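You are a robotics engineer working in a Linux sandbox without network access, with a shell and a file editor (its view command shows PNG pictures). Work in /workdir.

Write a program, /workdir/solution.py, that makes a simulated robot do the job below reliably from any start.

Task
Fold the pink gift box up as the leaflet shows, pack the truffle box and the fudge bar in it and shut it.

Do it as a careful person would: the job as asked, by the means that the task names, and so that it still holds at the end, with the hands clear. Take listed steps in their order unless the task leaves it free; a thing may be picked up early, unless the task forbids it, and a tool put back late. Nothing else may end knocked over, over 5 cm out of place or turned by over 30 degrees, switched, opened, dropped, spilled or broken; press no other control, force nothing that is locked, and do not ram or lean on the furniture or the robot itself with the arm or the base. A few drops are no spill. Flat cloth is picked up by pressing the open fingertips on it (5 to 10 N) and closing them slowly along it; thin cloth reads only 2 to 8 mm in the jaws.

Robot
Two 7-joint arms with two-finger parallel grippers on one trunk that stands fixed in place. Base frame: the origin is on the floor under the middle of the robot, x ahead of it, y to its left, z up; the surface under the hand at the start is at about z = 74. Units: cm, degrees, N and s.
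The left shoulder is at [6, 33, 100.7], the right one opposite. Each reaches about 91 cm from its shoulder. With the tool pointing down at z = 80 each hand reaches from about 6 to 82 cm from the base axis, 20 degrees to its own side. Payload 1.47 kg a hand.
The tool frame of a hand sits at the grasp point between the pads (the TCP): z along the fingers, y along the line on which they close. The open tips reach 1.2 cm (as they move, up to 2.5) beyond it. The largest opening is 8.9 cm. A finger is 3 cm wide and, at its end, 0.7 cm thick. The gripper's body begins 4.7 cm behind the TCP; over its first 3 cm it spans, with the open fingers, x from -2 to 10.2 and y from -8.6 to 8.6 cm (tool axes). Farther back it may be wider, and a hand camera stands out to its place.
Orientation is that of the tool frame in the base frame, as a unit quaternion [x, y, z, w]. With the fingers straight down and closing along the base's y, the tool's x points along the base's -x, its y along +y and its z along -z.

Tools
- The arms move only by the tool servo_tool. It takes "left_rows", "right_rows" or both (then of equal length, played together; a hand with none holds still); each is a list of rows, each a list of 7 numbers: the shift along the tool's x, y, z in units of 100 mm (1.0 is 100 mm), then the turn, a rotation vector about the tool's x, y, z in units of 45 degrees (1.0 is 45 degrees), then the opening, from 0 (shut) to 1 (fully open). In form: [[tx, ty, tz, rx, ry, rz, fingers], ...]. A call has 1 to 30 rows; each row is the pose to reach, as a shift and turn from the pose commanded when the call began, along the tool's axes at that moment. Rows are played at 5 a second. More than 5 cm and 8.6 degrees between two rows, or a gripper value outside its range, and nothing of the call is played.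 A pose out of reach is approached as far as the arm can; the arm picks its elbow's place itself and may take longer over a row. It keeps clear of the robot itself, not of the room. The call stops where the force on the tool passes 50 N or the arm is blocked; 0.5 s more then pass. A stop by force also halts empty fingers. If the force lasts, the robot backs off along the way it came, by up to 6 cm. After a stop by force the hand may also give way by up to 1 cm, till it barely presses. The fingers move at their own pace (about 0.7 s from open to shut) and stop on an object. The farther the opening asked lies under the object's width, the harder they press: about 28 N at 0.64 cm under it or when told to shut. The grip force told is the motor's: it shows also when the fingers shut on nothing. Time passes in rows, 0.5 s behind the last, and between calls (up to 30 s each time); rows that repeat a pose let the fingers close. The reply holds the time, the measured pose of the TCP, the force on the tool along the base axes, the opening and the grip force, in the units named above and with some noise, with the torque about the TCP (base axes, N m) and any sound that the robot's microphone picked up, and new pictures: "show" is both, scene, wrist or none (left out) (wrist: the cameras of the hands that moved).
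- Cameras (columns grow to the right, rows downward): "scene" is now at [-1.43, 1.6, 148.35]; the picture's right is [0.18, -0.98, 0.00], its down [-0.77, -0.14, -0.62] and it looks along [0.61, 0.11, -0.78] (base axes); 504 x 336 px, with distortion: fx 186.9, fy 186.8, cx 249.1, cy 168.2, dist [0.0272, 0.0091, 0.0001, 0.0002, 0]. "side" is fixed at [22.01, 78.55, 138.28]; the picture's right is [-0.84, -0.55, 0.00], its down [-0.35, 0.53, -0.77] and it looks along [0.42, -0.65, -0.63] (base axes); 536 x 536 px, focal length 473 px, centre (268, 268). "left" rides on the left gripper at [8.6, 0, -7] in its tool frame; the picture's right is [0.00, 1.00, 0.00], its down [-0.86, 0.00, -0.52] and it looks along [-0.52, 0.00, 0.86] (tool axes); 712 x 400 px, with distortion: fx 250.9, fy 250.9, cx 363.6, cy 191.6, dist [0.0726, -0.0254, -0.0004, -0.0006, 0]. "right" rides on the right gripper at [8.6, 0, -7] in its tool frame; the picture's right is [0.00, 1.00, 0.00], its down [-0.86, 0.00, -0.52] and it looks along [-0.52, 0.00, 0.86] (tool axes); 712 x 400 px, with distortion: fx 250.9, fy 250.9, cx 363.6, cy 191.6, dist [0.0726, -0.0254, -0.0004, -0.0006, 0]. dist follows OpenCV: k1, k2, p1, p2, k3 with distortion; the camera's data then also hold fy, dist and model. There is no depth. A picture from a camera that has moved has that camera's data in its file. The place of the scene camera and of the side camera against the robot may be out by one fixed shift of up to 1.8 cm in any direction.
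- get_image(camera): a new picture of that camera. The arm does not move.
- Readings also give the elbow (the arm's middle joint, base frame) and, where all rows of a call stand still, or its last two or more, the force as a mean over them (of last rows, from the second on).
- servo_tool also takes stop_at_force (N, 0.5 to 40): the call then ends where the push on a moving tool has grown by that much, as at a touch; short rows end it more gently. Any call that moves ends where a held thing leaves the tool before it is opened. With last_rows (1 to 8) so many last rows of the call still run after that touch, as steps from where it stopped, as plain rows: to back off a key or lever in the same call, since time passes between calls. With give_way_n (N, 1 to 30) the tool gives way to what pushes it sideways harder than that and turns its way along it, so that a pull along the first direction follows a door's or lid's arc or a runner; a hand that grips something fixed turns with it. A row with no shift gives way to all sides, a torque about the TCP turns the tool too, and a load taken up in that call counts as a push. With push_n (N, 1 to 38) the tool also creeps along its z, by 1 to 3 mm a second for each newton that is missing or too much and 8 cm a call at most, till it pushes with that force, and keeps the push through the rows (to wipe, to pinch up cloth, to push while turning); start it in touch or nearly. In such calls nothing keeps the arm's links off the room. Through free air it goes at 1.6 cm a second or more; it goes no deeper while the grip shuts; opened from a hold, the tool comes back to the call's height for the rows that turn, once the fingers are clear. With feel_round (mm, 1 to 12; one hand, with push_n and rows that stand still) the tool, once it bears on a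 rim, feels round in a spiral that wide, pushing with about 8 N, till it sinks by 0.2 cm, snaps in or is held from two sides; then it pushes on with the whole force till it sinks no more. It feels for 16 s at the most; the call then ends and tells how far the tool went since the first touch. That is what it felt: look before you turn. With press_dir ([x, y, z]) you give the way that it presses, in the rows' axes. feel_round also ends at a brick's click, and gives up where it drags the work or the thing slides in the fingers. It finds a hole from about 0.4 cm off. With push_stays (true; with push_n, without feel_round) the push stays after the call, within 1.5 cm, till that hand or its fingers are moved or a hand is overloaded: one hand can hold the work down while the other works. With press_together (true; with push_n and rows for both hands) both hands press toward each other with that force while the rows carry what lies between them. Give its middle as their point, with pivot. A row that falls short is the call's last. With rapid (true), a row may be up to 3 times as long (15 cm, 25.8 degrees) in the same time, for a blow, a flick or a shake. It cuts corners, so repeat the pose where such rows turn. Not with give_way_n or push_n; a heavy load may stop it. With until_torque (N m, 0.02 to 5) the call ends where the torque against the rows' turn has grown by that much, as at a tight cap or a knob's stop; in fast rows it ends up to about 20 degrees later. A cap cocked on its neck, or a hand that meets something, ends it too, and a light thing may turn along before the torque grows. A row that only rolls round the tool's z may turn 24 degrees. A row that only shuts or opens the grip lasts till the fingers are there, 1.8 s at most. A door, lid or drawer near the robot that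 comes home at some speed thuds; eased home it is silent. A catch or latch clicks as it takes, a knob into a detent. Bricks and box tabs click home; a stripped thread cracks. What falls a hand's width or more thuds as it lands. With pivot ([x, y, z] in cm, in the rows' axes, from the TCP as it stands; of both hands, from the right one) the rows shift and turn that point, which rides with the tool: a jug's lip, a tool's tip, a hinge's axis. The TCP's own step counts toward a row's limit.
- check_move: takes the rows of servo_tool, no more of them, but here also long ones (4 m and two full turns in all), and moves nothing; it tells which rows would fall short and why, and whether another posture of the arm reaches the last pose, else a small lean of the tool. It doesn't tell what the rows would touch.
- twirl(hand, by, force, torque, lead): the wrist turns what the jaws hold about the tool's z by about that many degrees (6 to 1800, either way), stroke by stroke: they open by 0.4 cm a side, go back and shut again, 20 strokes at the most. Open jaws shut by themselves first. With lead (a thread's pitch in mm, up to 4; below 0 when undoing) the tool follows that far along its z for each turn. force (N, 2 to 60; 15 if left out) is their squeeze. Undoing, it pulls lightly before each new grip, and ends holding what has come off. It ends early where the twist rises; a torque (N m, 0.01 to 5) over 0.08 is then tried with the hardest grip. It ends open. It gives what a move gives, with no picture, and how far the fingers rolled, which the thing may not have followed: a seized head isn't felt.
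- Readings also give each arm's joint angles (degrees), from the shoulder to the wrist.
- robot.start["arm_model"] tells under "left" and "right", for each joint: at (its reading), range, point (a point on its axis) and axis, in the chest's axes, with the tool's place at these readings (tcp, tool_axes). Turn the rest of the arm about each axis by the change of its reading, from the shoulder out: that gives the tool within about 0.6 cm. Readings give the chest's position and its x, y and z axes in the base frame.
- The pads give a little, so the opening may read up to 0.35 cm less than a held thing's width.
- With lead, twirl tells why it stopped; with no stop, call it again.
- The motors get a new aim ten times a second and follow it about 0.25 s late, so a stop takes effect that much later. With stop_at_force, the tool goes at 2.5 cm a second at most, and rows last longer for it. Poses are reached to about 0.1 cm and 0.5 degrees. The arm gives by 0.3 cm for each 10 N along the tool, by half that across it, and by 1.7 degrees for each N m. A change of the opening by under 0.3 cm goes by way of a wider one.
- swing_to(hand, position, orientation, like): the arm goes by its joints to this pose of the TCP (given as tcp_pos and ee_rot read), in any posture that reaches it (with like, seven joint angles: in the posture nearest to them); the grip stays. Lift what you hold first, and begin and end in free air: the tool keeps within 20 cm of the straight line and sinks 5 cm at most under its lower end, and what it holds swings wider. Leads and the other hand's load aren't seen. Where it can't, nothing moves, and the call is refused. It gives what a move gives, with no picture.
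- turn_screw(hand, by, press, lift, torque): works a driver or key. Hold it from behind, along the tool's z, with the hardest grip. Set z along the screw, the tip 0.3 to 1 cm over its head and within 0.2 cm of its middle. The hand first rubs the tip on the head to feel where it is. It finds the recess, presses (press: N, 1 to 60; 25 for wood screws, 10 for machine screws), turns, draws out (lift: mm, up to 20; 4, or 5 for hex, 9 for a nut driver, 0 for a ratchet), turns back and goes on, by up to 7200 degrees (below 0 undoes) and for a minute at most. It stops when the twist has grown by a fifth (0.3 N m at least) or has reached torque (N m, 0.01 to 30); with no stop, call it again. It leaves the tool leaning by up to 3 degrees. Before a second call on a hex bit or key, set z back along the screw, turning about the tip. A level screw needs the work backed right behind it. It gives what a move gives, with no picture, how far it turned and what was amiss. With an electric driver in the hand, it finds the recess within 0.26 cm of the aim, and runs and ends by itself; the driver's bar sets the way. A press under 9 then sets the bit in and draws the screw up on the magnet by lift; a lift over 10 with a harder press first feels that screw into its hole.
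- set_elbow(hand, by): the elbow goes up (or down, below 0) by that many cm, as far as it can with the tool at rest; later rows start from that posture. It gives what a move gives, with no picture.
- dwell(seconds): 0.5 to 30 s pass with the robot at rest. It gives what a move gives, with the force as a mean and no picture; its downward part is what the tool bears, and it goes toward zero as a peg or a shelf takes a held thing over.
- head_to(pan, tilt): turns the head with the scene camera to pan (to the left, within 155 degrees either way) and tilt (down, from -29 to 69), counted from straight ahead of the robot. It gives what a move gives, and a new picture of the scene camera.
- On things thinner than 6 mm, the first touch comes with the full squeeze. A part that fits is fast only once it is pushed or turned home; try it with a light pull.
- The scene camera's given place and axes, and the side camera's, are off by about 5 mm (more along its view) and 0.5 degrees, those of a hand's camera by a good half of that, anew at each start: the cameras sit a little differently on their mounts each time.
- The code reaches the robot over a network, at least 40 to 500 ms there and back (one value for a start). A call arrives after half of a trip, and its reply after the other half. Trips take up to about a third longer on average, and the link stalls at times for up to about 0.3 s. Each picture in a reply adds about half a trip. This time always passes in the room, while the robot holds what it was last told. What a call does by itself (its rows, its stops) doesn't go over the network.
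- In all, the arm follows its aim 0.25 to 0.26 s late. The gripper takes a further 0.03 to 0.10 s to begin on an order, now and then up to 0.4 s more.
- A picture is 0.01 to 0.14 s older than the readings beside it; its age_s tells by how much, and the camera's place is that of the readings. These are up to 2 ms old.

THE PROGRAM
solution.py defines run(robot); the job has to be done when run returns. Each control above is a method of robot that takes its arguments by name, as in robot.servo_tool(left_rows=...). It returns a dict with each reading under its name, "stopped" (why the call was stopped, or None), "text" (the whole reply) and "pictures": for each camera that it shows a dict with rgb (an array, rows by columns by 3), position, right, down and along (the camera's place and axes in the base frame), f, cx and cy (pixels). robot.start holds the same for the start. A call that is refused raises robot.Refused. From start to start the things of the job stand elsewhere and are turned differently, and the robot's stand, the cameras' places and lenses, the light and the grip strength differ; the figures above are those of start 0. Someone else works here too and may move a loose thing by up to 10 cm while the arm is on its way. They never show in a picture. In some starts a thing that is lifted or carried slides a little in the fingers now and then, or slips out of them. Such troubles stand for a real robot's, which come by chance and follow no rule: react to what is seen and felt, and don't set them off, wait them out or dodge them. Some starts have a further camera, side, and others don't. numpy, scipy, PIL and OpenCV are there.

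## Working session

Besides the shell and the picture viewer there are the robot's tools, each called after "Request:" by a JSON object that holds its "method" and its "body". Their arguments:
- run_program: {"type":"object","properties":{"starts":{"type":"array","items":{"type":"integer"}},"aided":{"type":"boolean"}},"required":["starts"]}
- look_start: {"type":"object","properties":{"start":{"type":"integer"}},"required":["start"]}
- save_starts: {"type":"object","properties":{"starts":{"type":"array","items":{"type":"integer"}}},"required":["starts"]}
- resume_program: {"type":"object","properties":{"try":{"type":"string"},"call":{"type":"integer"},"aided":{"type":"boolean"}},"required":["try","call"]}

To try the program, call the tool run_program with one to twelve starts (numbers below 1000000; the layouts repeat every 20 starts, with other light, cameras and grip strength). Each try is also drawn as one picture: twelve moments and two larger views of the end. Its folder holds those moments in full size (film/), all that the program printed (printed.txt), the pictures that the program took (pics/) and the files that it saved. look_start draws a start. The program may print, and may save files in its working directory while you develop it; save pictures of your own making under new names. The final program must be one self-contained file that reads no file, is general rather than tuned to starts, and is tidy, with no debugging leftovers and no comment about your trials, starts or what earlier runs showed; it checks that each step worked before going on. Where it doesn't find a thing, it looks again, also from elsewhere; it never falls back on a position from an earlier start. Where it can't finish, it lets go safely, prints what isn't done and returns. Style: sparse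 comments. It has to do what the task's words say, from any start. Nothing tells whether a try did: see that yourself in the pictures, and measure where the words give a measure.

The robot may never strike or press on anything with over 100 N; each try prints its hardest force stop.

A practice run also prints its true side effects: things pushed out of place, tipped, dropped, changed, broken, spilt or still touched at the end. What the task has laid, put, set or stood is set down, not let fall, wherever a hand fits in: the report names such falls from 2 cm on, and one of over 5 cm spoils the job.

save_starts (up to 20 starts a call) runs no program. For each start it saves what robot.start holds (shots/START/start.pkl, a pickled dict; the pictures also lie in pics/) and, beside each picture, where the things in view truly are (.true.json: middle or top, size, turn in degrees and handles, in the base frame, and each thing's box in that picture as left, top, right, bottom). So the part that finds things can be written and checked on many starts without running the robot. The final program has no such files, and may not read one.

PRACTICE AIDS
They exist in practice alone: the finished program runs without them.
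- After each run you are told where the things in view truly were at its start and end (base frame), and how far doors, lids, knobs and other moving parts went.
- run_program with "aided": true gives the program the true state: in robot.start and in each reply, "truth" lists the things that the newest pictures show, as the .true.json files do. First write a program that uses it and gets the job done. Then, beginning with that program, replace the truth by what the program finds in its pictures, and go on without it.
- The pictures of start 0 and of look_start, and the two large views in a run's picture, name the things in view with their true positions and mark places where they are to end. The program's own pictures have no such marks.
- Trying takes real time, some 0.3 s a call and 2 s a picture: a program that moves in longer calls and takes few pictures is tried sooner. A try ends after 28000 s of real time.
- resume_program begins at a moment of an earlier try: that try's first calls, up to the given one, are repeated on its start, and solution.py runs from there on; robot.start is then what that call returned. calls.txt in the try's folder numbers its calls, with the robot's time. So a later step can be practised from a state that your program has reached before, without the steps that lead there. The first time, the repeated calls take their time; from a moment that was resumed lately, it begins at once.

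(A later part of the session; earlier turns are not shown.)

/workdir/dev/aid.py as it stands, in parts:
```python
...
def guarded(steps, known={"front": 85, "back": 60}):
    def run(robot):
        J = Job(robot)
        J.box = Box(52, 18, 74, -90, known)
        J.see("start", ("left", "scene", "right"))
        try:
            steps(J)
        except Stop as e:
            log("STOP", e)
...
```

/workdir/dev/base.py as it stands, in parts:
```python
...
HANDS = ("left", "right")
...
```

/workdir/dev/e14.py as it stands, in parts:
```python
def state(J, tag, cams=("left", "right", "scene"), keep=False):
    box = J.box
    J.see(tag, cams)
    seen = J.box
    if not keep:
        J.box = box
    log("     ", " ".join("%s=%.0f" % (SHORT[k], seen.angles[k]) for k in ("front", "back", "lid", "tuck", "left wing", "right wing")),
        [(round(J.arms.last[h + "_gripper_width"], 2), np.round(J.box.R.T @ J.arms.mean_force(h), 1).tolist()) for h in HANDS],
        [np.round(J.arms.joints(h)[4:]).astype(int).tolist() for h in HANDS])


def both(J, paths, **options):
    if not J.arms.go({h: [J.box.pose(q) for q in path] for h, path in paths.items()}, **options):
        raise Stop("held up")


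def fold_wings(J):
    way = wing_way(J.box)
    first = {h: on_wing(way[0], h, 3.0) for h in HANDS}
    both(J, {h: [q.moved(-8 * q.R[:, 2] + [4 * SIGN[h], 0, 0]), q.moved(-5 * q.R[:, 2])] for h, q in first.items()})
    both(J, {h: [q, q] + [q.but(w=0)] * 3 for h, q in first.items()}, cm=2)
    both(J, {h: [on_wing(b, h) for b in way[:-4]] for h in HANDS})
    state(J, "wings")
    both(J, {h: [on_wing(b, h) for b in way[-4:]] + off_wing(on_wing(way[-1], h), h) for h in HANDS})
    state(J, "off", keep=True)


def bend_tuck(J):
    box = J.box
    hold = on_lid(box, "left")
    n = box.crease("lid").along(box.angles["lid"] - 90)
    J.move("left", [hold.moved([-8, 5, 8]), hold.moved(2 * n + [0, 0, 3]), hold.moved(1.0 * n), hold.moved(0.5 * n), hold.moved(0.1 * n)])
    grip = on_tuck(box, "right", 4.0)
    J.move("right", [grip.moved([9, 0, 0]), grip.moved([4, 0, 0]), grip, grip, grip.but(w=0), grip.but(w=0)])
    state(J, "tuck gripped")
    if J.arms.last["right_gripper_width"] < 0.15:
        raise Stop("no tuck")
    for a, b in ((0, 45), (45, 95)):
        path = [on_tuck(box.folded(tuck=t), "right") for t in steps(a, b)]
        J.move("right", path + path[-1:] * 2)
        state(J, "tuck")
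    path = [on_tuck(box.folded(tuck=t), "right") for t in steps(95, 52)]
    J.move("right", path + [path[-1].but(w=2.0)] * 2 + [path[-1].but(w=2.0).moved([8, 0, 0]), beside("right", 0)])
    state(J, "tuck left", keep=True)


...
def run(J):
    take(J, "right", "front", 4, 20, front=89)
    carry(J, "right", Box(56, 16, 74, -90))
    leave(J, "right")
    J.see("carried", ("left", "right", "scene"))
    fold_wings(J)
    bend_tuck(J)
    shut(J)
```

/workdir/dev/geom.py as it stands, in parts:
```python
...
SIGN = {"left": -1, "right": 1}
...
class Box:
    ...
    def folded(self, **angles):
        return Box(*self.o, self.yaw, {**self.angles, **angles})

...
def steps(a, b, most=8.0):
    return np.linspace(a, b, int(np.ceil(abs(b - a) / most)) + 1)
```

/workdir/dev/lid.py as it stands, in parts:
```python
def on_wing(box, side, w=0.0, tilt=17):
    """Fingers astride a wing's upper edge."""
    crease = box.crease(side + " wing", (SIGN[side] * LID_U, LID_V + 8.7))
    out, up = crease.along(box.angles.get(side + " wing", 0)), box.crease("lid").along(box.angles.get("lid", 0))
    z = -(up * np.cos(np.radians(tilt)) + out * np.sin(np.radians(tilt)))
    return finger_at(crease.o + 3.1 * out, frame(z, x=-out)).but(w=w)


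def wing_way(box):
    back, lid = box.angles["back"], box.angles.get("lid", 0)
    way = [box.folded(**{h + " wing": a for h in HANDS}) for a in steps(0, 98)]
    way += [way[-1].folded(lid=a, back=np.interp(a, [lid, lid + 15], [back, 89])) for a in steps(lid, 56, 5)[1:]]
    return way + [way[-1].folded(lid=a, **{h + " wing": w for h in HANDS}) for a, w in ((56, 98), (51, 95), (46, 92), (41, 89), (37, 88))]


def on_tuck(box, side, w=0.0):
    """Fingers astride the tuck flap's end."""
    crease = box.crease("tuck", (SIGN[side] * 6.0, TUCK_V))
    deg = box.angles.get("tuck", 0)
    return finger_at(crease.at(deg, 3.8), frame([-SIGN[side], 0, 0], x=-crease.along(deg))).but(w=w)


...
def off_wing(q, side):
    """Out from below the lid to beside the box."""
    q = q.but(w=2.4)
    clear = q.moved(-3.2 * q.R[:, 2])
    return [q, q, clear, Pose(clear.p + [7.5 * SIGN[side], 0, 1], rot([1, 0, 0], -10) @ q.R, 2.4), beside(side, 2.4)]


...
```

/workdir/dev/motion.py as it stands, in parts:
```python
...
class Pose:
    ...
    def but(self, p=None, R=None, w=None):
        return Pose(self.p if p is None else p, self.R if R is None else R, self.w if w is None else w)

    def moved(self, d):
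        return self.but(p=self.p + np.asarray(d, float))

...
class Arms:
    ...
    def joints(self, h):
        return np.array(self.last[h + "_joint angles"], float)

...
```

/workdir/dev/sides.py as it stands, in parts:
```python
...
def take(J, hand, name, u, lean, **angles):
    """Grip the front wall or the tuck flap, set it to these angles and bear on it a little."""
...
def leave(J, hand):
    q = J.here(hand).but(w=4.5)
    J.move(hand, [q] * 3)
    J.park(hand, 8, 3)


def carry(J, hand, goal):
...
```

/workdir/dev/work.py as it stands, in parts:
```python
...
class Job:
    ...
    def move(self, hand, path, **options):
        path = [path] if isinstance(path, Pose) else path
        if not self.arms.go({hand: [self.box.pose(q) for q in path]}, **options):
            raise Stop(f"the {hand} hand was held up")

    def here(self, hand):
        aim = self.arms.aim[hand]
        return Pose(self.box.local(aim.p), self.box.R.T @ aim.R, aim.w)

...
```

```bash
cd /workdir/dev; ./lg 1 260
```

```text
== 031_start7/
start [t=529] back=84 Lt=82 Lfe=90 Lw=1 Ro=90 Rt=80 Ri=99 Rfe=90 Rbe=90
took right 0.33 [-0.4 -1.   2.7]
carried [t=544]  moved [-0.2, -0.1] 0.3
wings [t=556] back=91 lid=53 Lw=98 Rw=98 Lo=90 Li=98 Lbe=90
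      front=89 back=91 lid=53 tuck=1 Lw=98 Rw=98 [(0.27, [-1.0, -1.9, 2.0]), (0.29, [1.2, 1.4, 1.5])] [[-157, 60, 175], [12, -1, 90]]
off [t=562] back=91 lid=34 Lw=86 Rw=86 Lo=90 Li=98 moved [-0.0, 0.3] -0.0
      front=89 back=91 lid=34 tuck=1 Lw=86 Rw=86 [(2.43, [-0.1, 0.5, -0.1]), (2.38, [0.6, 0.1, -0.4])] [[-140, -71, 144], [26, 49, 10]]
   ! {'left': 14.7} left hand out of reach, approached as far as the arm can: row 3 (row 3: joint 6 at its end (1 is at the shoulder); short by 4.2 cm and 4.0 degrees)
STOP the left hand was held up
```

```bash
cd /workdir/dev
python3 - <<'EOF'
s=open('lid.py').read()
a=s.index("def wing_way"); b=s.index("def on_tuck")
s=s[:a]+s[b:]
open('lid.py','w').write(s)
s=open('e14.py').read()
a=s.index("def fold_wings"); b=s.index("def bend_tuck")
s=s[:a]+'''def fold_wings(J):
    box = J.box

    def held(hand, lid, wing):
        return on_wing(box.folded(lid=lid, back=np.interp(lid, [0, 15], [box.angles["back"], 89]), **{hand + " wing": wing}), hand)

    first = {h: held(h, 0, 0).but(w=3.0) for h in HANDS}
    both(J, {h: [q.moved(-8 * q.R[:, 2] + [4 * SIGN[h], 0, 0]), q.moved(-5 * q.R[:, 2])] for h, q in first.items()})
    both(J, {h: [q, q] + [q.but(w=0)] * 3 for h, q in first.items()}, cm=2)
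    both(J, {h: [held(h, 0, a) for a in steps(0, 98)] for h in HANDS})
    state(J, "wings")
    both(J, {h: [held(h, a, 98) for a in steps(0, 20, 5)] for h in HANDS})
    state(J, "wings")
    both(J, {h: [held(h, a, w) for a, w in ((25, 96), (29, 92), (32, 89))] for h in HANDS})
    state(J, "wings")
    J.move("left", off_wing(J.here("left"), "left"))
    state(J, "left off")
    J.move("right", [held("right", a, 89) for a in steps(32, 56, 5)] + [held("right", 56, 89)] * 2)
    state(J, "further")
    J.move("right", [held("right", a, 88) for a in steps(56, 37, 5)] + off_wing(held("right", 37, 88), "right"))
    state(J, "off", keep=True)


'''+s[b:]
s=s.replace('''    take(J, "right", "front", 4, 20, front=89)
    carry(J, "right", Box(56, 16, 74, -90))
    leave(J, "right")
''','').replace("J.arms.joints(h)[4:]","J.arms.joints(h)")
open('e14.py','w').write(s)
EOF
sed -i 's/J.box = Box(52, 18, 74, -90, known)/J.box = Box(56, 16, 74, -90, known)/' aid.py
./build.sh base.py kin.py motion.py geom.py work.py walls.py sides.py table.py pack.py lid.py aid.py e14.py; grep -E " 54[34]\.[0-9] s" ../runs/031_start7/calls.txt
```

```text
417 544.1 s servo_tool
418 544.2 s get_image
419 544.4 s get_image
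420 544.5 s get_image
```

Request:
{"method": "resume_program", "body": {"try": "031_start7", "call": 420, "aided": true}}

```text
start 7: the program ran to its end; ended at 572 s after 33 calls; force stops 0; side effects: none; picture: runs/032_start7/film.png
truly, at the start (base frame, cm): pink gift box middle [48.2, 17.1, 74.1], turned -87.0 degrees; truffle box middle [61.8, -11.3, 76.1], turned 131.0 degrees; pink gift box inside top [48.6, 17.2, 74.3], turned -87.0 degrees; fudge bar middle [54.0, -19.0, 76.1], turned 138.0 degrees; pink gift box left front ear middle [37.7, 30.0, 74.1], turned to -0.0 degrees (shut 90.0, open 0.0); pink gift box left outer wall middle [47.4, 31.1, 74.1], turned to 0.0 degrees (shut 90.0, open 0.0); pink gift box right inner wall middle [49.5, -3.7, 74.1], turned to 0.0 degrees (shut 90.0, open 0.0); pink gift box left wall top middle [47.2, 34.6, 74.1], turned to 0.0 degrees (shut 90.0, open 0.0); marble slab middle [57.9, -15.2, 74.6], turned 135.0 degrees; pink gift box front wall middle [38.4, 16.6, 74.1], turned to 0.0 degrees (shut 90.0, open 0.0); pink gift box left inner wall middle [47.0, 38.0, 74.1], turned to 0.0 degrees (shut 90.0, open 0.0); pink gift box right wall top middle [49.3, -0.3, 74.1], turned to 0.0 degrees (shut 90.0, open 0.0); pink gift box left back ear middle [57.1, 31.2, 74.1], turned to 0.0 degrees (shut 90.0, open 0.0); pink gift box right front ear middle [39.4, 3.1, 74.1], turned to -0.0 degrees (shut 90.0, open 0.0); pink gift box right outer wall middle [49.0, 3.2, 74.1], turned to 0.0 degrees (shut 90.0, open 0.0); pink gift box back wall middle [58.0, 17.7, 74.1], turned to -0.0 degrees (shut 90.0, open 0.0)
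truly, at the end (base frame, cm): pink gift box middle [56.2, 16.3, 74.1], turned -90.0 degrees; truffle box middle [56.2, 19.6, 75.2], turned 178.0 degrees; pink gift box inside top [56.6, 16.3, 74.3], turned -90.0 degrees; fudge bar middle [55.9, 13.2, 75.2], turned -1.0 degrees; pink gift box left lid wing middle [56.8, 26.2, 84.3], turned to 86.5 degrees (shut 90.0, open 0.0); pink gift box right lid wing middle [56.8, 6.5, 84.3], turned to 86.5 degrees (shut 90.0, open 0.0); pink gift box left wall top middle [56.2, 26.9, 80.5], turned to 81.4 degrees (shut 90.0, open 0.0); pink gift box right wall top middle [56.2, 5.8, 80.5], turned to 80.6 degrees (shut 90.0, open 0.0); pink gift box left outer wall middle [56.2, 27.2, 77.3], turned to 89.6 degrees (shut 90.0, open 0.0); pink gift box left inner wall middle [56.2, 26.5, 77.4], turned to 97.9 degrees (shut 90.0, open 0.0); pink gift box right outer wall middle [56.2, 5.5, 77.3], turned to 89.6 degrees (shut 90.0, open 0.0); pink gift box tuck flap middle [53.1, 16.3, 92.9], turned to 0.8 degrees (shut 90.0, open 0.0); pink gift box right inner wall middle [56.2, 6.2, 77.5], turned to 98.7 degrees (shut 90.0, open 0.0); pink gift box lid middle [58.8, 16.3, 85.6], turned to 36.5 degrees (shut 90.0, open 0.0); marble slab middle [57.9, -15.2, 74.6], turned 135.0 degrees; pink gift box back wall middle [62.8, 16.3, 77.3], turned to 91.2 degrees (shut 90.0, open 0.0)
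truly, parts that move: pink gift box left front ear turns from 90 (shut) to 0 (open) degrees: -0 at the start, -0 to 89.6 on the way, 89.6 at the end; pink gift box left outer wall turns from 90 (shut) to 0 (open) degrees: 0 at the start, 0 to 89.6 on the way, 89.6 at the end; pink gift box right inner wall turns from 90 (shut) to 0 (open) degrees: 0 at the start, 0 to 98.9 on the way, 98.7 at the end; pink gift box left wall top turns from 90 (shut) to 0 (open) degrees: 0 at the start, 0 to 81.5 on the way, 81.4 at the end; pink gift box front wall turns from 90 (shut) to 0 (open) degrees: 0 at the start, 0 to 88.6 on the way, 88.6 at the end; pink gift box left inner wall turns from 90 (shut) to 0 (open) degrees: 0 at the start, 0 to 97.9 on the way, 97.9 at the end; pink gift box right wall top turns from 90 (shut) to 0 (open) degrees: 0 at the start, 0 to 80.6 on the way, 80.6 at the end; pink gift box left back ear turns from 90 (shut) to 0 (open) degrees: 0 at the start, 0 to 89.6 on the way, 89.6 at the end
```

```bash
cd /workdir/dev; ./lg 1 260
```

```text
== 032_start7/
start [t=544] front=89 back=85 Lt=82 Lfe=90 Lw=1 Ro=90 Rt=80 Ri=99 Rbe=90 moved [-0.2, -0.1] 0.3
carried [t=544] 
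wings [t=554] Lw=98 Rw=98 Lo=90 Li=98 Lbe=90 moved [-0.2, -0.2] -0.3
      front=89 back=85 lid=0 tuck=1 Lw=98 Rw=98 [(0.29, [-1.7, -0.3, -2.2]), (0.29, [1.4, 0.3, 2.0])] [[9, 10, 0, 116, -7, 43, 22], [64, 43, -38, 74, 18, 62, 37]]
wings [t=556] back=90 lid=18 Lw=99 Rw=98 Lo=90 Li=98 moved [-0.2, 0.0] -0.5
      front=89 back=90 lid=18 tuck=1 Lw=99 Rw=98 [(0.29, [-2.5, 0.8, -0.5]), (0.29, [2.3, 0.4, 1.2])] [[6, -1, -3, 143, -62, 5, 72], [94, 37, -56, 109, 4, 25, 56]]
wings [t=558] back=91 lid=29 Lw=89 Rw=89 Lo=90 Li=98
      front=89 back=91 lid=29 tuck=1 Lw=89 Rw=89 [(0.29, [-2.8, -0.2, 1.5]), (0.29, [2.7, 1.6, 1.2])] [[7, 0, -1, 139, -147, 8, 150], [106, 45, -65, 122, -1, 7, 60]]
left off [t=562] back=91 lid=29 Lw=84 Rw=89 Lo=90 Li=98 moved [-0.3, 0.1] -0.3
      front=89 back=91 lid=29 tuck=1 Lw=84 Rw=89 [(2.41, [-0.1, -0.6, -0.5]), (0.29, [0.0, 0.0, 3.0])] [[-157, -46, 118, 85, -127, -77, 135], [106, 45, -65, 122, -1, 6, 60]]
further [t=565] back=91 lid=54 Lw=88 Rw=89 Lo=90 Li=98 moved [-0.2, 0.4] -0.5
      front=89 back=91 lid=54 tuck=1 Lw=88 Rw=89 [(2.41, [0.2, -0.0, -0.2]), (0.33, [-0.3, -0.8, 2.8])] [[-157, -46, 118, 85, -127, -77, 135], [122, 84, -71, 128, 12, -6, 81]]
off [t=570] back=91 lid=36 Lw=86 Rw=86 Lo=90 Li=98 moved [-0.1, 0.3] -0.3
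      front=89 back=91 lid=36 tuck=1 Lw=86 Rw=86 [(2.41, [-0.5, -0.2, 0.7]), (2.4, [0.2, -0.5, 0.1])] [[-157, -46, 120, 85, -128, -76, 136], [67, 19, -44, 110, 27, 49, 10]]
   ! {'left': 14.7} left hand out of reach, approached as far as the arm can: row 2 (row 2: joint 1, 6 at its end (1 is at the shoulder); short by 0.3 cm and 0.0 degrees)
STOP the left hand was held up
```

```bash
cd /workdir/dev
python3 - <<'EOF'
s=open('e14.py').read()
s=s.replace('''    J.see("carried",''','''    take(J, "right", "front", 4, 20, front=89)
    carry(J, "right", Box(54, 16, 74, -73))
    leave(J, "right")
    J.see("carried",''')
open('e14.py','w').write(s)
EOF
sed -i 's/J.box = Box(56, 16, 74, -90, known)/J.box = Box(52, 18, 74, -90, known)/' aid.py
./build.sh base.py kin.py motion.py geom.py work.py walls.py sides.py table.py pack.py lid.py aid.py e14.py
```

```text
(no output)
```

Request:
{"method": "resume_program", "body": {"try": "029_start7", "call": 408, "aided": true}}

```text
start 7: the program ran to its end; ended at 546 s after 13 calls; force stops 0; side effects: none; picture: runs/033_start7/film.png
truly, at the start (base frame, cm): pink gift box middle [48.2, 17.1, 74.1], turned -87.0 degrees; truffle box middle [61.8, -11.3, 76.1], turned 131.0 degrees; pink gift box inside top [48.6, 17.2, 74.3], turned -87.0 degrees; fudge bar middle [54.0, -19.0, 76.1], turned 138.0 degrees; pink gift box left front ear middle [37.7, 30.0, 74.1], turned to -0.0 degrees (shut 90.0, open 0.0); pink gift box left outer wall middle [47.4, 31.1, 74.1], turned to 0.0 degrees (shut 90.0, open 0.0); pink gift box right inner wall middle [49.5, -3.7, 74.1], turned to 0.0 degrees (shut 90.0, open 0.0); pink gift box left wall top middle [47.2, 34.6, 74.1], turned to 0.0 degrees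 (shut 90.0, open 0.0); marble slab middle [57.9, -15.2, 74.6], turned 135.0 degrees; pink gift box front wall middle [38.4, 16.6, 74.1], turned to 0.0 degrees (shut 90.0, open 0.0); pink gift box left inner wall middle [47.0, 38.0, 74.1], turned to 0.0 degrees (shut 90.0, open 0.0); pink gift box right wall top middle [49.3, -0.3, 74.1], turned to 0.0 degrees (shut 90.0, open 0.0); pink gift box left back ear middle [57.1, 31.2, 74.1], turned to 0.0 degrees (shut 90.0, open 0.0); pink gift box right front ear middle [39.4, 3.1, 74.1], turned to -0.0 degrees (shut 90.0, open 0.0); pink gift box right outer wall middle [49.0, 3.2, 74.1], turned to 0.0 degrees (shut 90.0, open 0.0); pink gift box back wall middle [58.0, 17.7, 74.1], turned to -0.0 degrees (shut 90.0, open 0.0)
truly, at the end (base frame, cm): pink gift box middle [53.9, 16.1, 74.1], turned -73.0 degrees; truffle box middle [53.2, 19.4, 75.2], turned -163.0 degrees; pink gift box inside top [54.3, 16.2, 74.3], turned -73.0 degrees; fudge bar middle [55.0, 13.2, 75.2], turned 17.0 degrees; pink gift box right lid wing middle [65.1, 6.9, 87.0], turned to 0.2 degrees (shut 90.0, open 0.0); pink gift box left lid wing middle [57.9, 29.9, 87.0], turned to 1.3 degrees (shut 90.0, open 0.0); pink gift box tuck flap middle [62.3, 18.7, 96.1], turned to 0.8 degrees (shut 90.0, open 0.0); pink gift box right wall top middle [57.1, 6.0, 80.5], turned to 80.3 degrees (shut 90.0, open 0.0); pink gift box left wall top middle [50.8, 26.1, 80.5], turned to 81.4 degrees (shut 90.0, open 0.0); pink gift box lid middle [61.5, 18.4, 86.9], turned to 0.2 degrees (shut 90.0, open 0.0); pink gift box right back ear middle [60.9, 7.2, 77.5], turned to 89.5 degrees (shut 90.0, open 0.0); pink gift box left back ear middle [54.6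, 27.3, 77.5], turned to 89.6 degrees (shut 90.0, open 0.0); pink gift box right outer wall middle [57.2, 5.7, 77.3], turned to 89.6 degrees (shut 90.0, open 0.0); pink gift box right inner wall middle [57.0, 6.4, 77.5], turned to 98.9 degrees (shut 90.0, open 0.0); pink gift box left outer wall middle [50.7, 26.4, 77.3], turned to 89.6 degrees (shut 90.0, open 0.0); pink gift box left inner wall middle [50.9, 25.8, 77.4], turned to 97.8 degrees (shut 90.0, open 0.0)
truly, parts that move: pink gift box left front ear turns from 90 (shut) to 0 (open) degrees: -0 at the start, -0 to 89.6 on the way, 89.6 at the end; pink gift box left outer wall turns from 90 (shut) to 0 (open) degrees: 0 at the start, 0 to 89.6 on the way, 89.6 at the end; pink gift box right inner wall turns from 90 (shut) to 0 (open) degrees: 0 at the start, 0 to 98.9 on the way, 98.9 at the end; pink gift box left wall top turns from 90 (shut) to 0 (open) degrees: 0 at the start, 0 to 81.5 on the way, 81.4 at the end; pink gift box front wall turns from 90 (shut) to 0 (open) degrees: 0 at the start, 0 to 88.5 on the way, 88.5 at the end; pink gift box left inner wall turns from 90 (shut) to 0 (open) degrees: 0 at the start, 0 to 97.8 on the way, 97.8 at the end; pink gift box right wall top turns from 90 (shut) to 0 (open) degrees: 0 at the start, 0 to 80.3 on the way, 80.3 at the end; pink gift box left back ear turns from 90 (shut) to 0 (open) degrees: 0 at the start, 0 to 89.6 on the way, 89.6 at the end
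```

```bash
cd /workdir/dev; ./lg 1 260
```

```text
== 033_start7/
start [t=529] back=84 Lt=82 Lfe=90 Lw=1 Ro=90 Rt=80 Ri=99 Rfe=90 Rbe=90
took right 0.32 [-0.5 -1.   2.2]
carried [t=543] 
   ! {'left': 5.9, 'right': 6.4} right hand out of reach, approached as far as the arm can: row 6 (row 6: the arm is stretched; short by 2.6 cm and 5.0 degrees)
STOP held up
```

```bash
cd /workdir/dev; ls -la; cat build.sh; wc -l *.py
```

```text
total 172
drwxr-xr-x 2 agent agent 4096 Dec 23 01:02 .
drwxr-xr-x 7 agent agent 4096 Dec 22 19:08 ..
-rw-r--r-- 1 agent agent 3991 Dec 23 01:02 aid.py
-rw-r--r-- 1 agent agent 2097 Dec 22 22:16 base.py
-rw-r--r-- 1 agent agent  519 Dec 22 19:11 box.py
-rwxr-xr-x 1 agent agent  127 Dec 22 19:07 build.sh
-rw-r--r-- 1 agent agent 3810 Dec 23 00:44 clear.py
-rw-r--r-- 1 agent agent 1043 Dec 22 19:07 e1.py
-rw-r--r-- 1 agent agent  312 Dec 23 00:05 e10.py
-rw-r--r-- 1 agent agent  923 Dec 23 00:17 e11.py
-rw-r--r-- 1 agent agent 1657 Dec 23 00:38 e12.py
-rw-r--r-- 1 agent agent 2916 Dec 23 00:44 e13.py
-rw-r--r-- 1 agent agent 4239 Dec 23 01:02 e14.py
-rw-r--r-- 1 agent agent 1752 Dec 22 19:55 e2.py
-rw-r--r-- 1 agent agent 1557 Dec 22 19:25 e3.py
-rw-r--r-- 1 agent agent 2226 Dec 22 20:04 e4.py
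-rw-r--r-- 1 agent agent 3344 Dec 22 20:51 e5.py
-rw-r--r-- 1 agent agent 2740 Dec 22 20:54 e6.py
-rw-r--r-- 1 agent agent  689 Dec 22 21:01 e7.py
-rw-r--r-- 1 agent agent  585 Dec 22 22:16 e8.py
-rw-r--r-- 1 agent agent 1749 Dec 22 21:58 e9.py
-rw-r--r-- 1 agent agent 5125 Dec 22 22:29 geom.py
-rw-r--r-- 1 agent agent  997 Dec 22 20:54 hold.py
-rw-r--r-- 1 agent agent 2378 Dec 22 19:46 kin.py
-rwxr-xr-x 1 agent agent  164 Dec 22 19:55 lg
-rw-r--r-- 1 agent agent 1436 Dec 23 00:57 lid.py
-rw-r--r-- 1 agent agent 4783 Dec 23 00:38 motion.py
-rw-r--r-- 1 agent agent 2279 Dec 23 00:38 pack.py
-rw-r--r-- 1 agent agent  890 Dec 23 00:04 pic.py
-rw-r--r-- 1 agent agent 7117 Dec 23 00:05 sides.py
-rw-r--r-- 1 agent agent 1197 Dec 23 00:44 t1.py
-rw-r--r-- 1 agent agent  735 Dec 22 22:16 table.py
-rw-r--r-- 1 agent agent 1194 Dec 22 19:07 tools.py
-rw-r--r-- 1 agent agent 5261 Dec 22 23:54 walls.py
-rw-r--r-- 1 agent agent 4805 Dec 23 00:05 work.py
#!/bin/bash
cd /workdir/dev; cat "$@" > ../solution.py; python3 -c "import ast;ast.parse(open('/workdir/solution.py').read())"
  102 aid.py
   61 base.py
   19 box.py
   67 clear.py
   28 e1.py
   13 e10.py
   27 e11.py
   47 e12.py
   60 e13.py
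  100 e14.py
   36 e2.py
   34 e3.py
   47 e4.py
   70 e5.py
   59 e6.py
   20 e7.py
   19 e8.py
   40 e9.py
  130 geom.py
   29 hold.py
   49 kin.py
   36 lid.py
  114 motion.py
   52 pack.py
   17 pic.py
  154 sides.py
   15 t1.py
   20 table.py
   25 tools.py
  115 walls.py
   99 work.py
 1704 total
```

```bash
cd /workdir/dev; cat base.py kin.py motion.py
```

```text
import re
from itertools import product
import numpy as np
import cv2
from scipy.spatial.transform import Rotation as Rot

HANDS = ("left", "right")
MAX_OPEN = 8.9
UP = np.array([0.0, 0.0, 1.0])


def unit(v):
    v = np.asarray(v, float)
    return v / np.linalg.norm(v)


def rot(axis, deg):
    return Rot.from_rotvec(unit(axis) * np.radians(deg)).as_matrix()


def frame(z, x=None, y=None):
    z = unit(z)
    if x is not None:
        x = unit(np.asarray(x, float) - z * np.dot(x, z))
        return np.column_stack([x, np.cross(z, x), z])
    y = unit(np.asarray(y, float) - z * np.dot(y, z))
    return np.column_stack([np.cross(y, z), y, z])


def angle_between(Ra, Rb):
    return np.degrees(np.linalg.norm(Rot.from_matrix(Ra.T @ Rb).as_rotvec()))


class Camera:
    def __init__(self, pic):
        self.rgb = pic.get("rgb")
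        self.pos = np.array(pic["position"], float)
        self.R = np.column_stack([pic["right"], pic["down"], pic["along"]]).astype(float)
        self.K = np.array([[pic["f"], 0, pic["cx"]], [0, pic.get("fy", pic["f"]), pic["cy"]], [0, 0, 1.0]])
        self.dist = np.array(pic.get("dist", np.zeros(5)), float)

    def project(self, pts):
        q = (np.asarray(pts, float) - self.pos) @ self.R
        depth = q[..., 2]
        x, y = q[..., 0] / np.maximum(depth, 1e-3), q[..., 1] / np.maximum(depth, 1e-3)
        r2 = np.minimum(x * x + y * y, 3.2)
        k1, k2, p1, p2, k3 = self.dist
        g = 1 + r2 * (k1 + r2 * (k2 + r2 * k3))
        xd = x * g + 2 * p1 * x * y + p2 * (r2 + 2 * x * x)
        yd = y * g + p1 * (r2 + 2 * y * y) + 2 * p2 * x * y
        uv = np.stack([self.K[0, 0] * xd + self.K[0, 2], self.K[1, 1] * yd + self.K[1, 2]], -1)
        return np.where(depth[..., None] > 1.0, uv, -1e4)

    def rays(self, uv):
        uv = np.asarray(uv, float).reshape(-1, 1, 2)
        n = cv2.undistortPoints(uv, self.K, self.dist).reshape(-1, 2)
        return np.column_stack([n, np.ones(len(n))]) @ self.R.T

    def on_plane(self, uv, z):
        d = self.rays(uv)
        return self.pos + d * ((z - self.pos[2]) / d[:, 2])[:, None]


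POSTURE = np.array([0, 0.3, 1.0, 0, 0.3, 0, 0])


class Chain:
    def __init__(self, start, hand):
        m = start["arm_model"][hand]
        o, C = np.array(start["chest position"], float), np.array(start["chest axes"], float).T
        self.q0 = np.radians(m["at"])
        self.lo, self.hi = np.radians(m["range"]).T
        self.points = o + np.array(m["point"]) @ C.T
        self.axes = np.array([unit(a) for a in m["axis"]]) @ C.T
        self.tcp = o + C @ np.array(m["tcp"])
        self.tool = Rot.from_matrix(C @ np.array(m["tool_axes"]).T).as_matrix()
        self.shoulder = self.points[0]

    def forward(self, q):
        turns = Rot.from_rotvec(self.axes * (q - self.q0)[:, None]).as_matrix()
        R, t = np.eye(3), np.zeros(3)
        points, axes = np.empty((7, 3)), np.empty((7, 3))
        for i in range(7):
            points[i], axes[i] = R @ self.points[i] + t, R @ self.axes[i]
            R = R @ turns[i]
            t = points[i] - R @ self.points[i]
        p = R @ self.tcp + t
        return p, R @ self.tool, np.vstack([np.cross(axes, p - points).T, axes.T]), points

    def solve(self, pose, q, steps=40):
        q = np.array(q, float)
        mid, half = (self.lo + self.hi) / 2, (self.hi - self.lo) / 2
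        scale = np.array([1, 1, 1, 20, 20, 20.0])
        for _ in range(steps):
            p, R, J, _ = self.forward(q)
            err = np.r_[pose.p - p, Rot.from_matrix(pose.R @ R.T).as_rotvec()] * scale
            J = J * scale[:, None]
            inverse = J.T @ np.linalg.inv(J @ J.T + 0.5 * np.eye(6))
            slope = POSTURE * q + 3 * ((q - mid) / half) ** 9 / half
            step = inverse @ (err * min(1.0, 12 / max(np.linalg.norm(err), 1e-9))) - 0.25 * (slope - np.linalg.pinv(J) @ (J @ slope))
            q = np.clip(q + np.clip(step, -0.4, 0.4), self.lo, self.hi)
        p, R, _, _ = self.forward(q)
        miss = np.linalg.norm(pose.p - p) + angle_between(R, pose.R) / 3
        return q, miss, float(POSTURE @ q ** 2 / 2 + 0.3 * np.sum(((q - mid) / half) ** 10))

    def posture(self, pose):
        d = pose.p - 25 * pose.R[:, 2] - self.shoulder
        first = np.arctan2(d[1], d[0]) * np.sign(self.axes[0][2])
        found = [self.solve(pose, np.r_[first, np.radians([25, 0, 110, 0, 50, roll])]) for roll in (-110, 0, 110)]
        return min(found, key=lambda f: 10 * max(f[1] - 0.1, 0) + f[2])


class Stop(Exception):
    pass


class Pose:
    def __init__(self, p, R, w):
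        self.p, self.R, self.w = np.array(p, float), np.array(R, float), float(w)

    def but(self, p=None, R=None, w=None):
        return Pose(self.p if p is None else p, self.R if R is None else R, self.w if w is None else w)

    def moved(self, d):
        return self.but(p=self.p + np.asarray(d, float))

    def towards(self, other, s):
        turn = Rot.from_matrix(self.R.T @ other.R).as_rotvec()
        return Pose(self.p + s * (other.p - self.p), self.R @ Rot.from_rotvec(s * turn).as_matrix(),
                    self.w + s * (other.w - self.w))


class Arms:
    def __init__(self, robot):
        self.robot = robot
        self.last = robot.start
        self.chain = {h: Chain(with_model(robot.start), h) for h in HANDS}
        self.aim = {}
        for h in HANDS:
            self.aim[h] = self.pose(h)

    def pose(self, h):
        r = self.last
        return Pose(r[h + "_tcp_pos"], Rot.from_quat(r[h + "_ee_rot"]).as_matrix(), r[h + "_gripper_width"])

    def force(self, h):
        return np.array(self.last[h + "_wrist_force"], float)

    def mean_force(self, h):
        return np.array(self.last.get(h + "_mean force", self.force(h)), float)

    def joints(self, h):
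        return np.array(self.last[h + "_joint angles"], float)

    def resync(self, h):
        self.aim[h] = self.pose(h).but(w=self.aim[h].w)

    def rows(self, h, poses):
        a = self.aim[h]
        return [[*map(float, a.R.T @ (q.p - a.p) / 10),
                 *map(float, np.degrees(Rot.from_matrix(a.R.T @ q.R).as_rotvec()) / 45),
                 float(np.clip(q.w / MAX_OPEN, 0, 1))] for q in poses]

    def densify(self, paths, cm, deg):
        n = max(len(v) for v in paths.values())
        paths = {h: list(v) + [v[-1]] * (n - len(v)) for h, v in paths.items()}
        out = {h: [] for h in paths}
        prev = {h: self.aim[h] for h in paths}
        for i in range(n):
            steps = max(max(np.linalg.norm(v[i].p - prev[h].p) / cm, angle_between(prev[h].R, v[i].R) / deg)
                        for h, v in paths.items())
            steps = max(1, int(np.ceil(steps - 1e-6)))
            for h, v in paths.items():
                out[h] += [prev[h].towards(v[i], (k + 1) / steps) for k in range(steps)]
                prev[h] = v[i]
        return out

    def go(self, paths, cm=4.5, deg=8.0, carrying=False, **options):
        """Follow the paths; False where the move was stopped or fell short."""
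        dense = self.densify({h: [v] if isinstance(v, Pose) else v for h, v in paths.items()}, cm, deg)
        while len(next(iter(dense.values()))):
            n = min(30, len(next(iter(dense.values()))))
            while n > 1 and any(angle_between(self.aim[h].R, q.R) > 150 for h, v in dense.items() for q in v[:n]):
                n -= 1
            self.last = self.robot.servo_tool(**{h + "_rows": self.rows(h, v[:n]) for h, v in dense.items()}, **options)
            self.aim.update({h: v[n - 1] for h, v in dense.items()})
            self.trace(dense, 0, n)
            stopped = self.last["stopped"] or ""
            short = [h for h in dense if h + " hand out of reach" in self.last["text"]
                     and np.linalg.norm(self.pose(h).p - self.aim[h].p) + angle_between(self.pose(h).R, self.aim[h].R) / 4 > 1.2]
            for h in dense if stopped else short:
                self.resync(h)
            row = re.search(r"row (\d+)", stopped)
            if "held thing left" in stopped and row and not carrying:
                n = int(row.group(1))
                dense = self.densify({h: v[n:] or v[-1:] for h, v in dense.items()}, cm, deg)
            elif stopped or short:
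                return False
            else:
                dense = {h: v[n:] for h, v in dense.items()}
        return True

    def swing(self, h, pose):
        q, miss, cost = self.chain[h].posture(pose)
        if miss > 0.3 or cost > 0.5:
            log("   posture", h, np.round(np.degrees(q)), round(miss, 2), round(cost, 2))
        try:
            self.last = self.robot.swing_to(hand=h, position=pose.p.tolist(), orientation=Rot.from_matrix(pose.R).as_quat().tolist(),
                                            like=np.degrees(q).tolist())
            self.aim[h] = pose.but(w=self.aim[h].w)
            if self.last["stopped"]:
                log("   swing stopped", self.last["stopped"])
                self.resync(h)
        except self.robot.Refused as e:
            raise Stop(f"swing refused {h} {e}")
        self.go({h: [pose] * 2})

    def trace(self, dense, i, j):
        pass

    def look(self, name):
        r = self.robot.get_image(camera=name)
        self.last_pic = r
        return Camera(r["pictures"][name])
```

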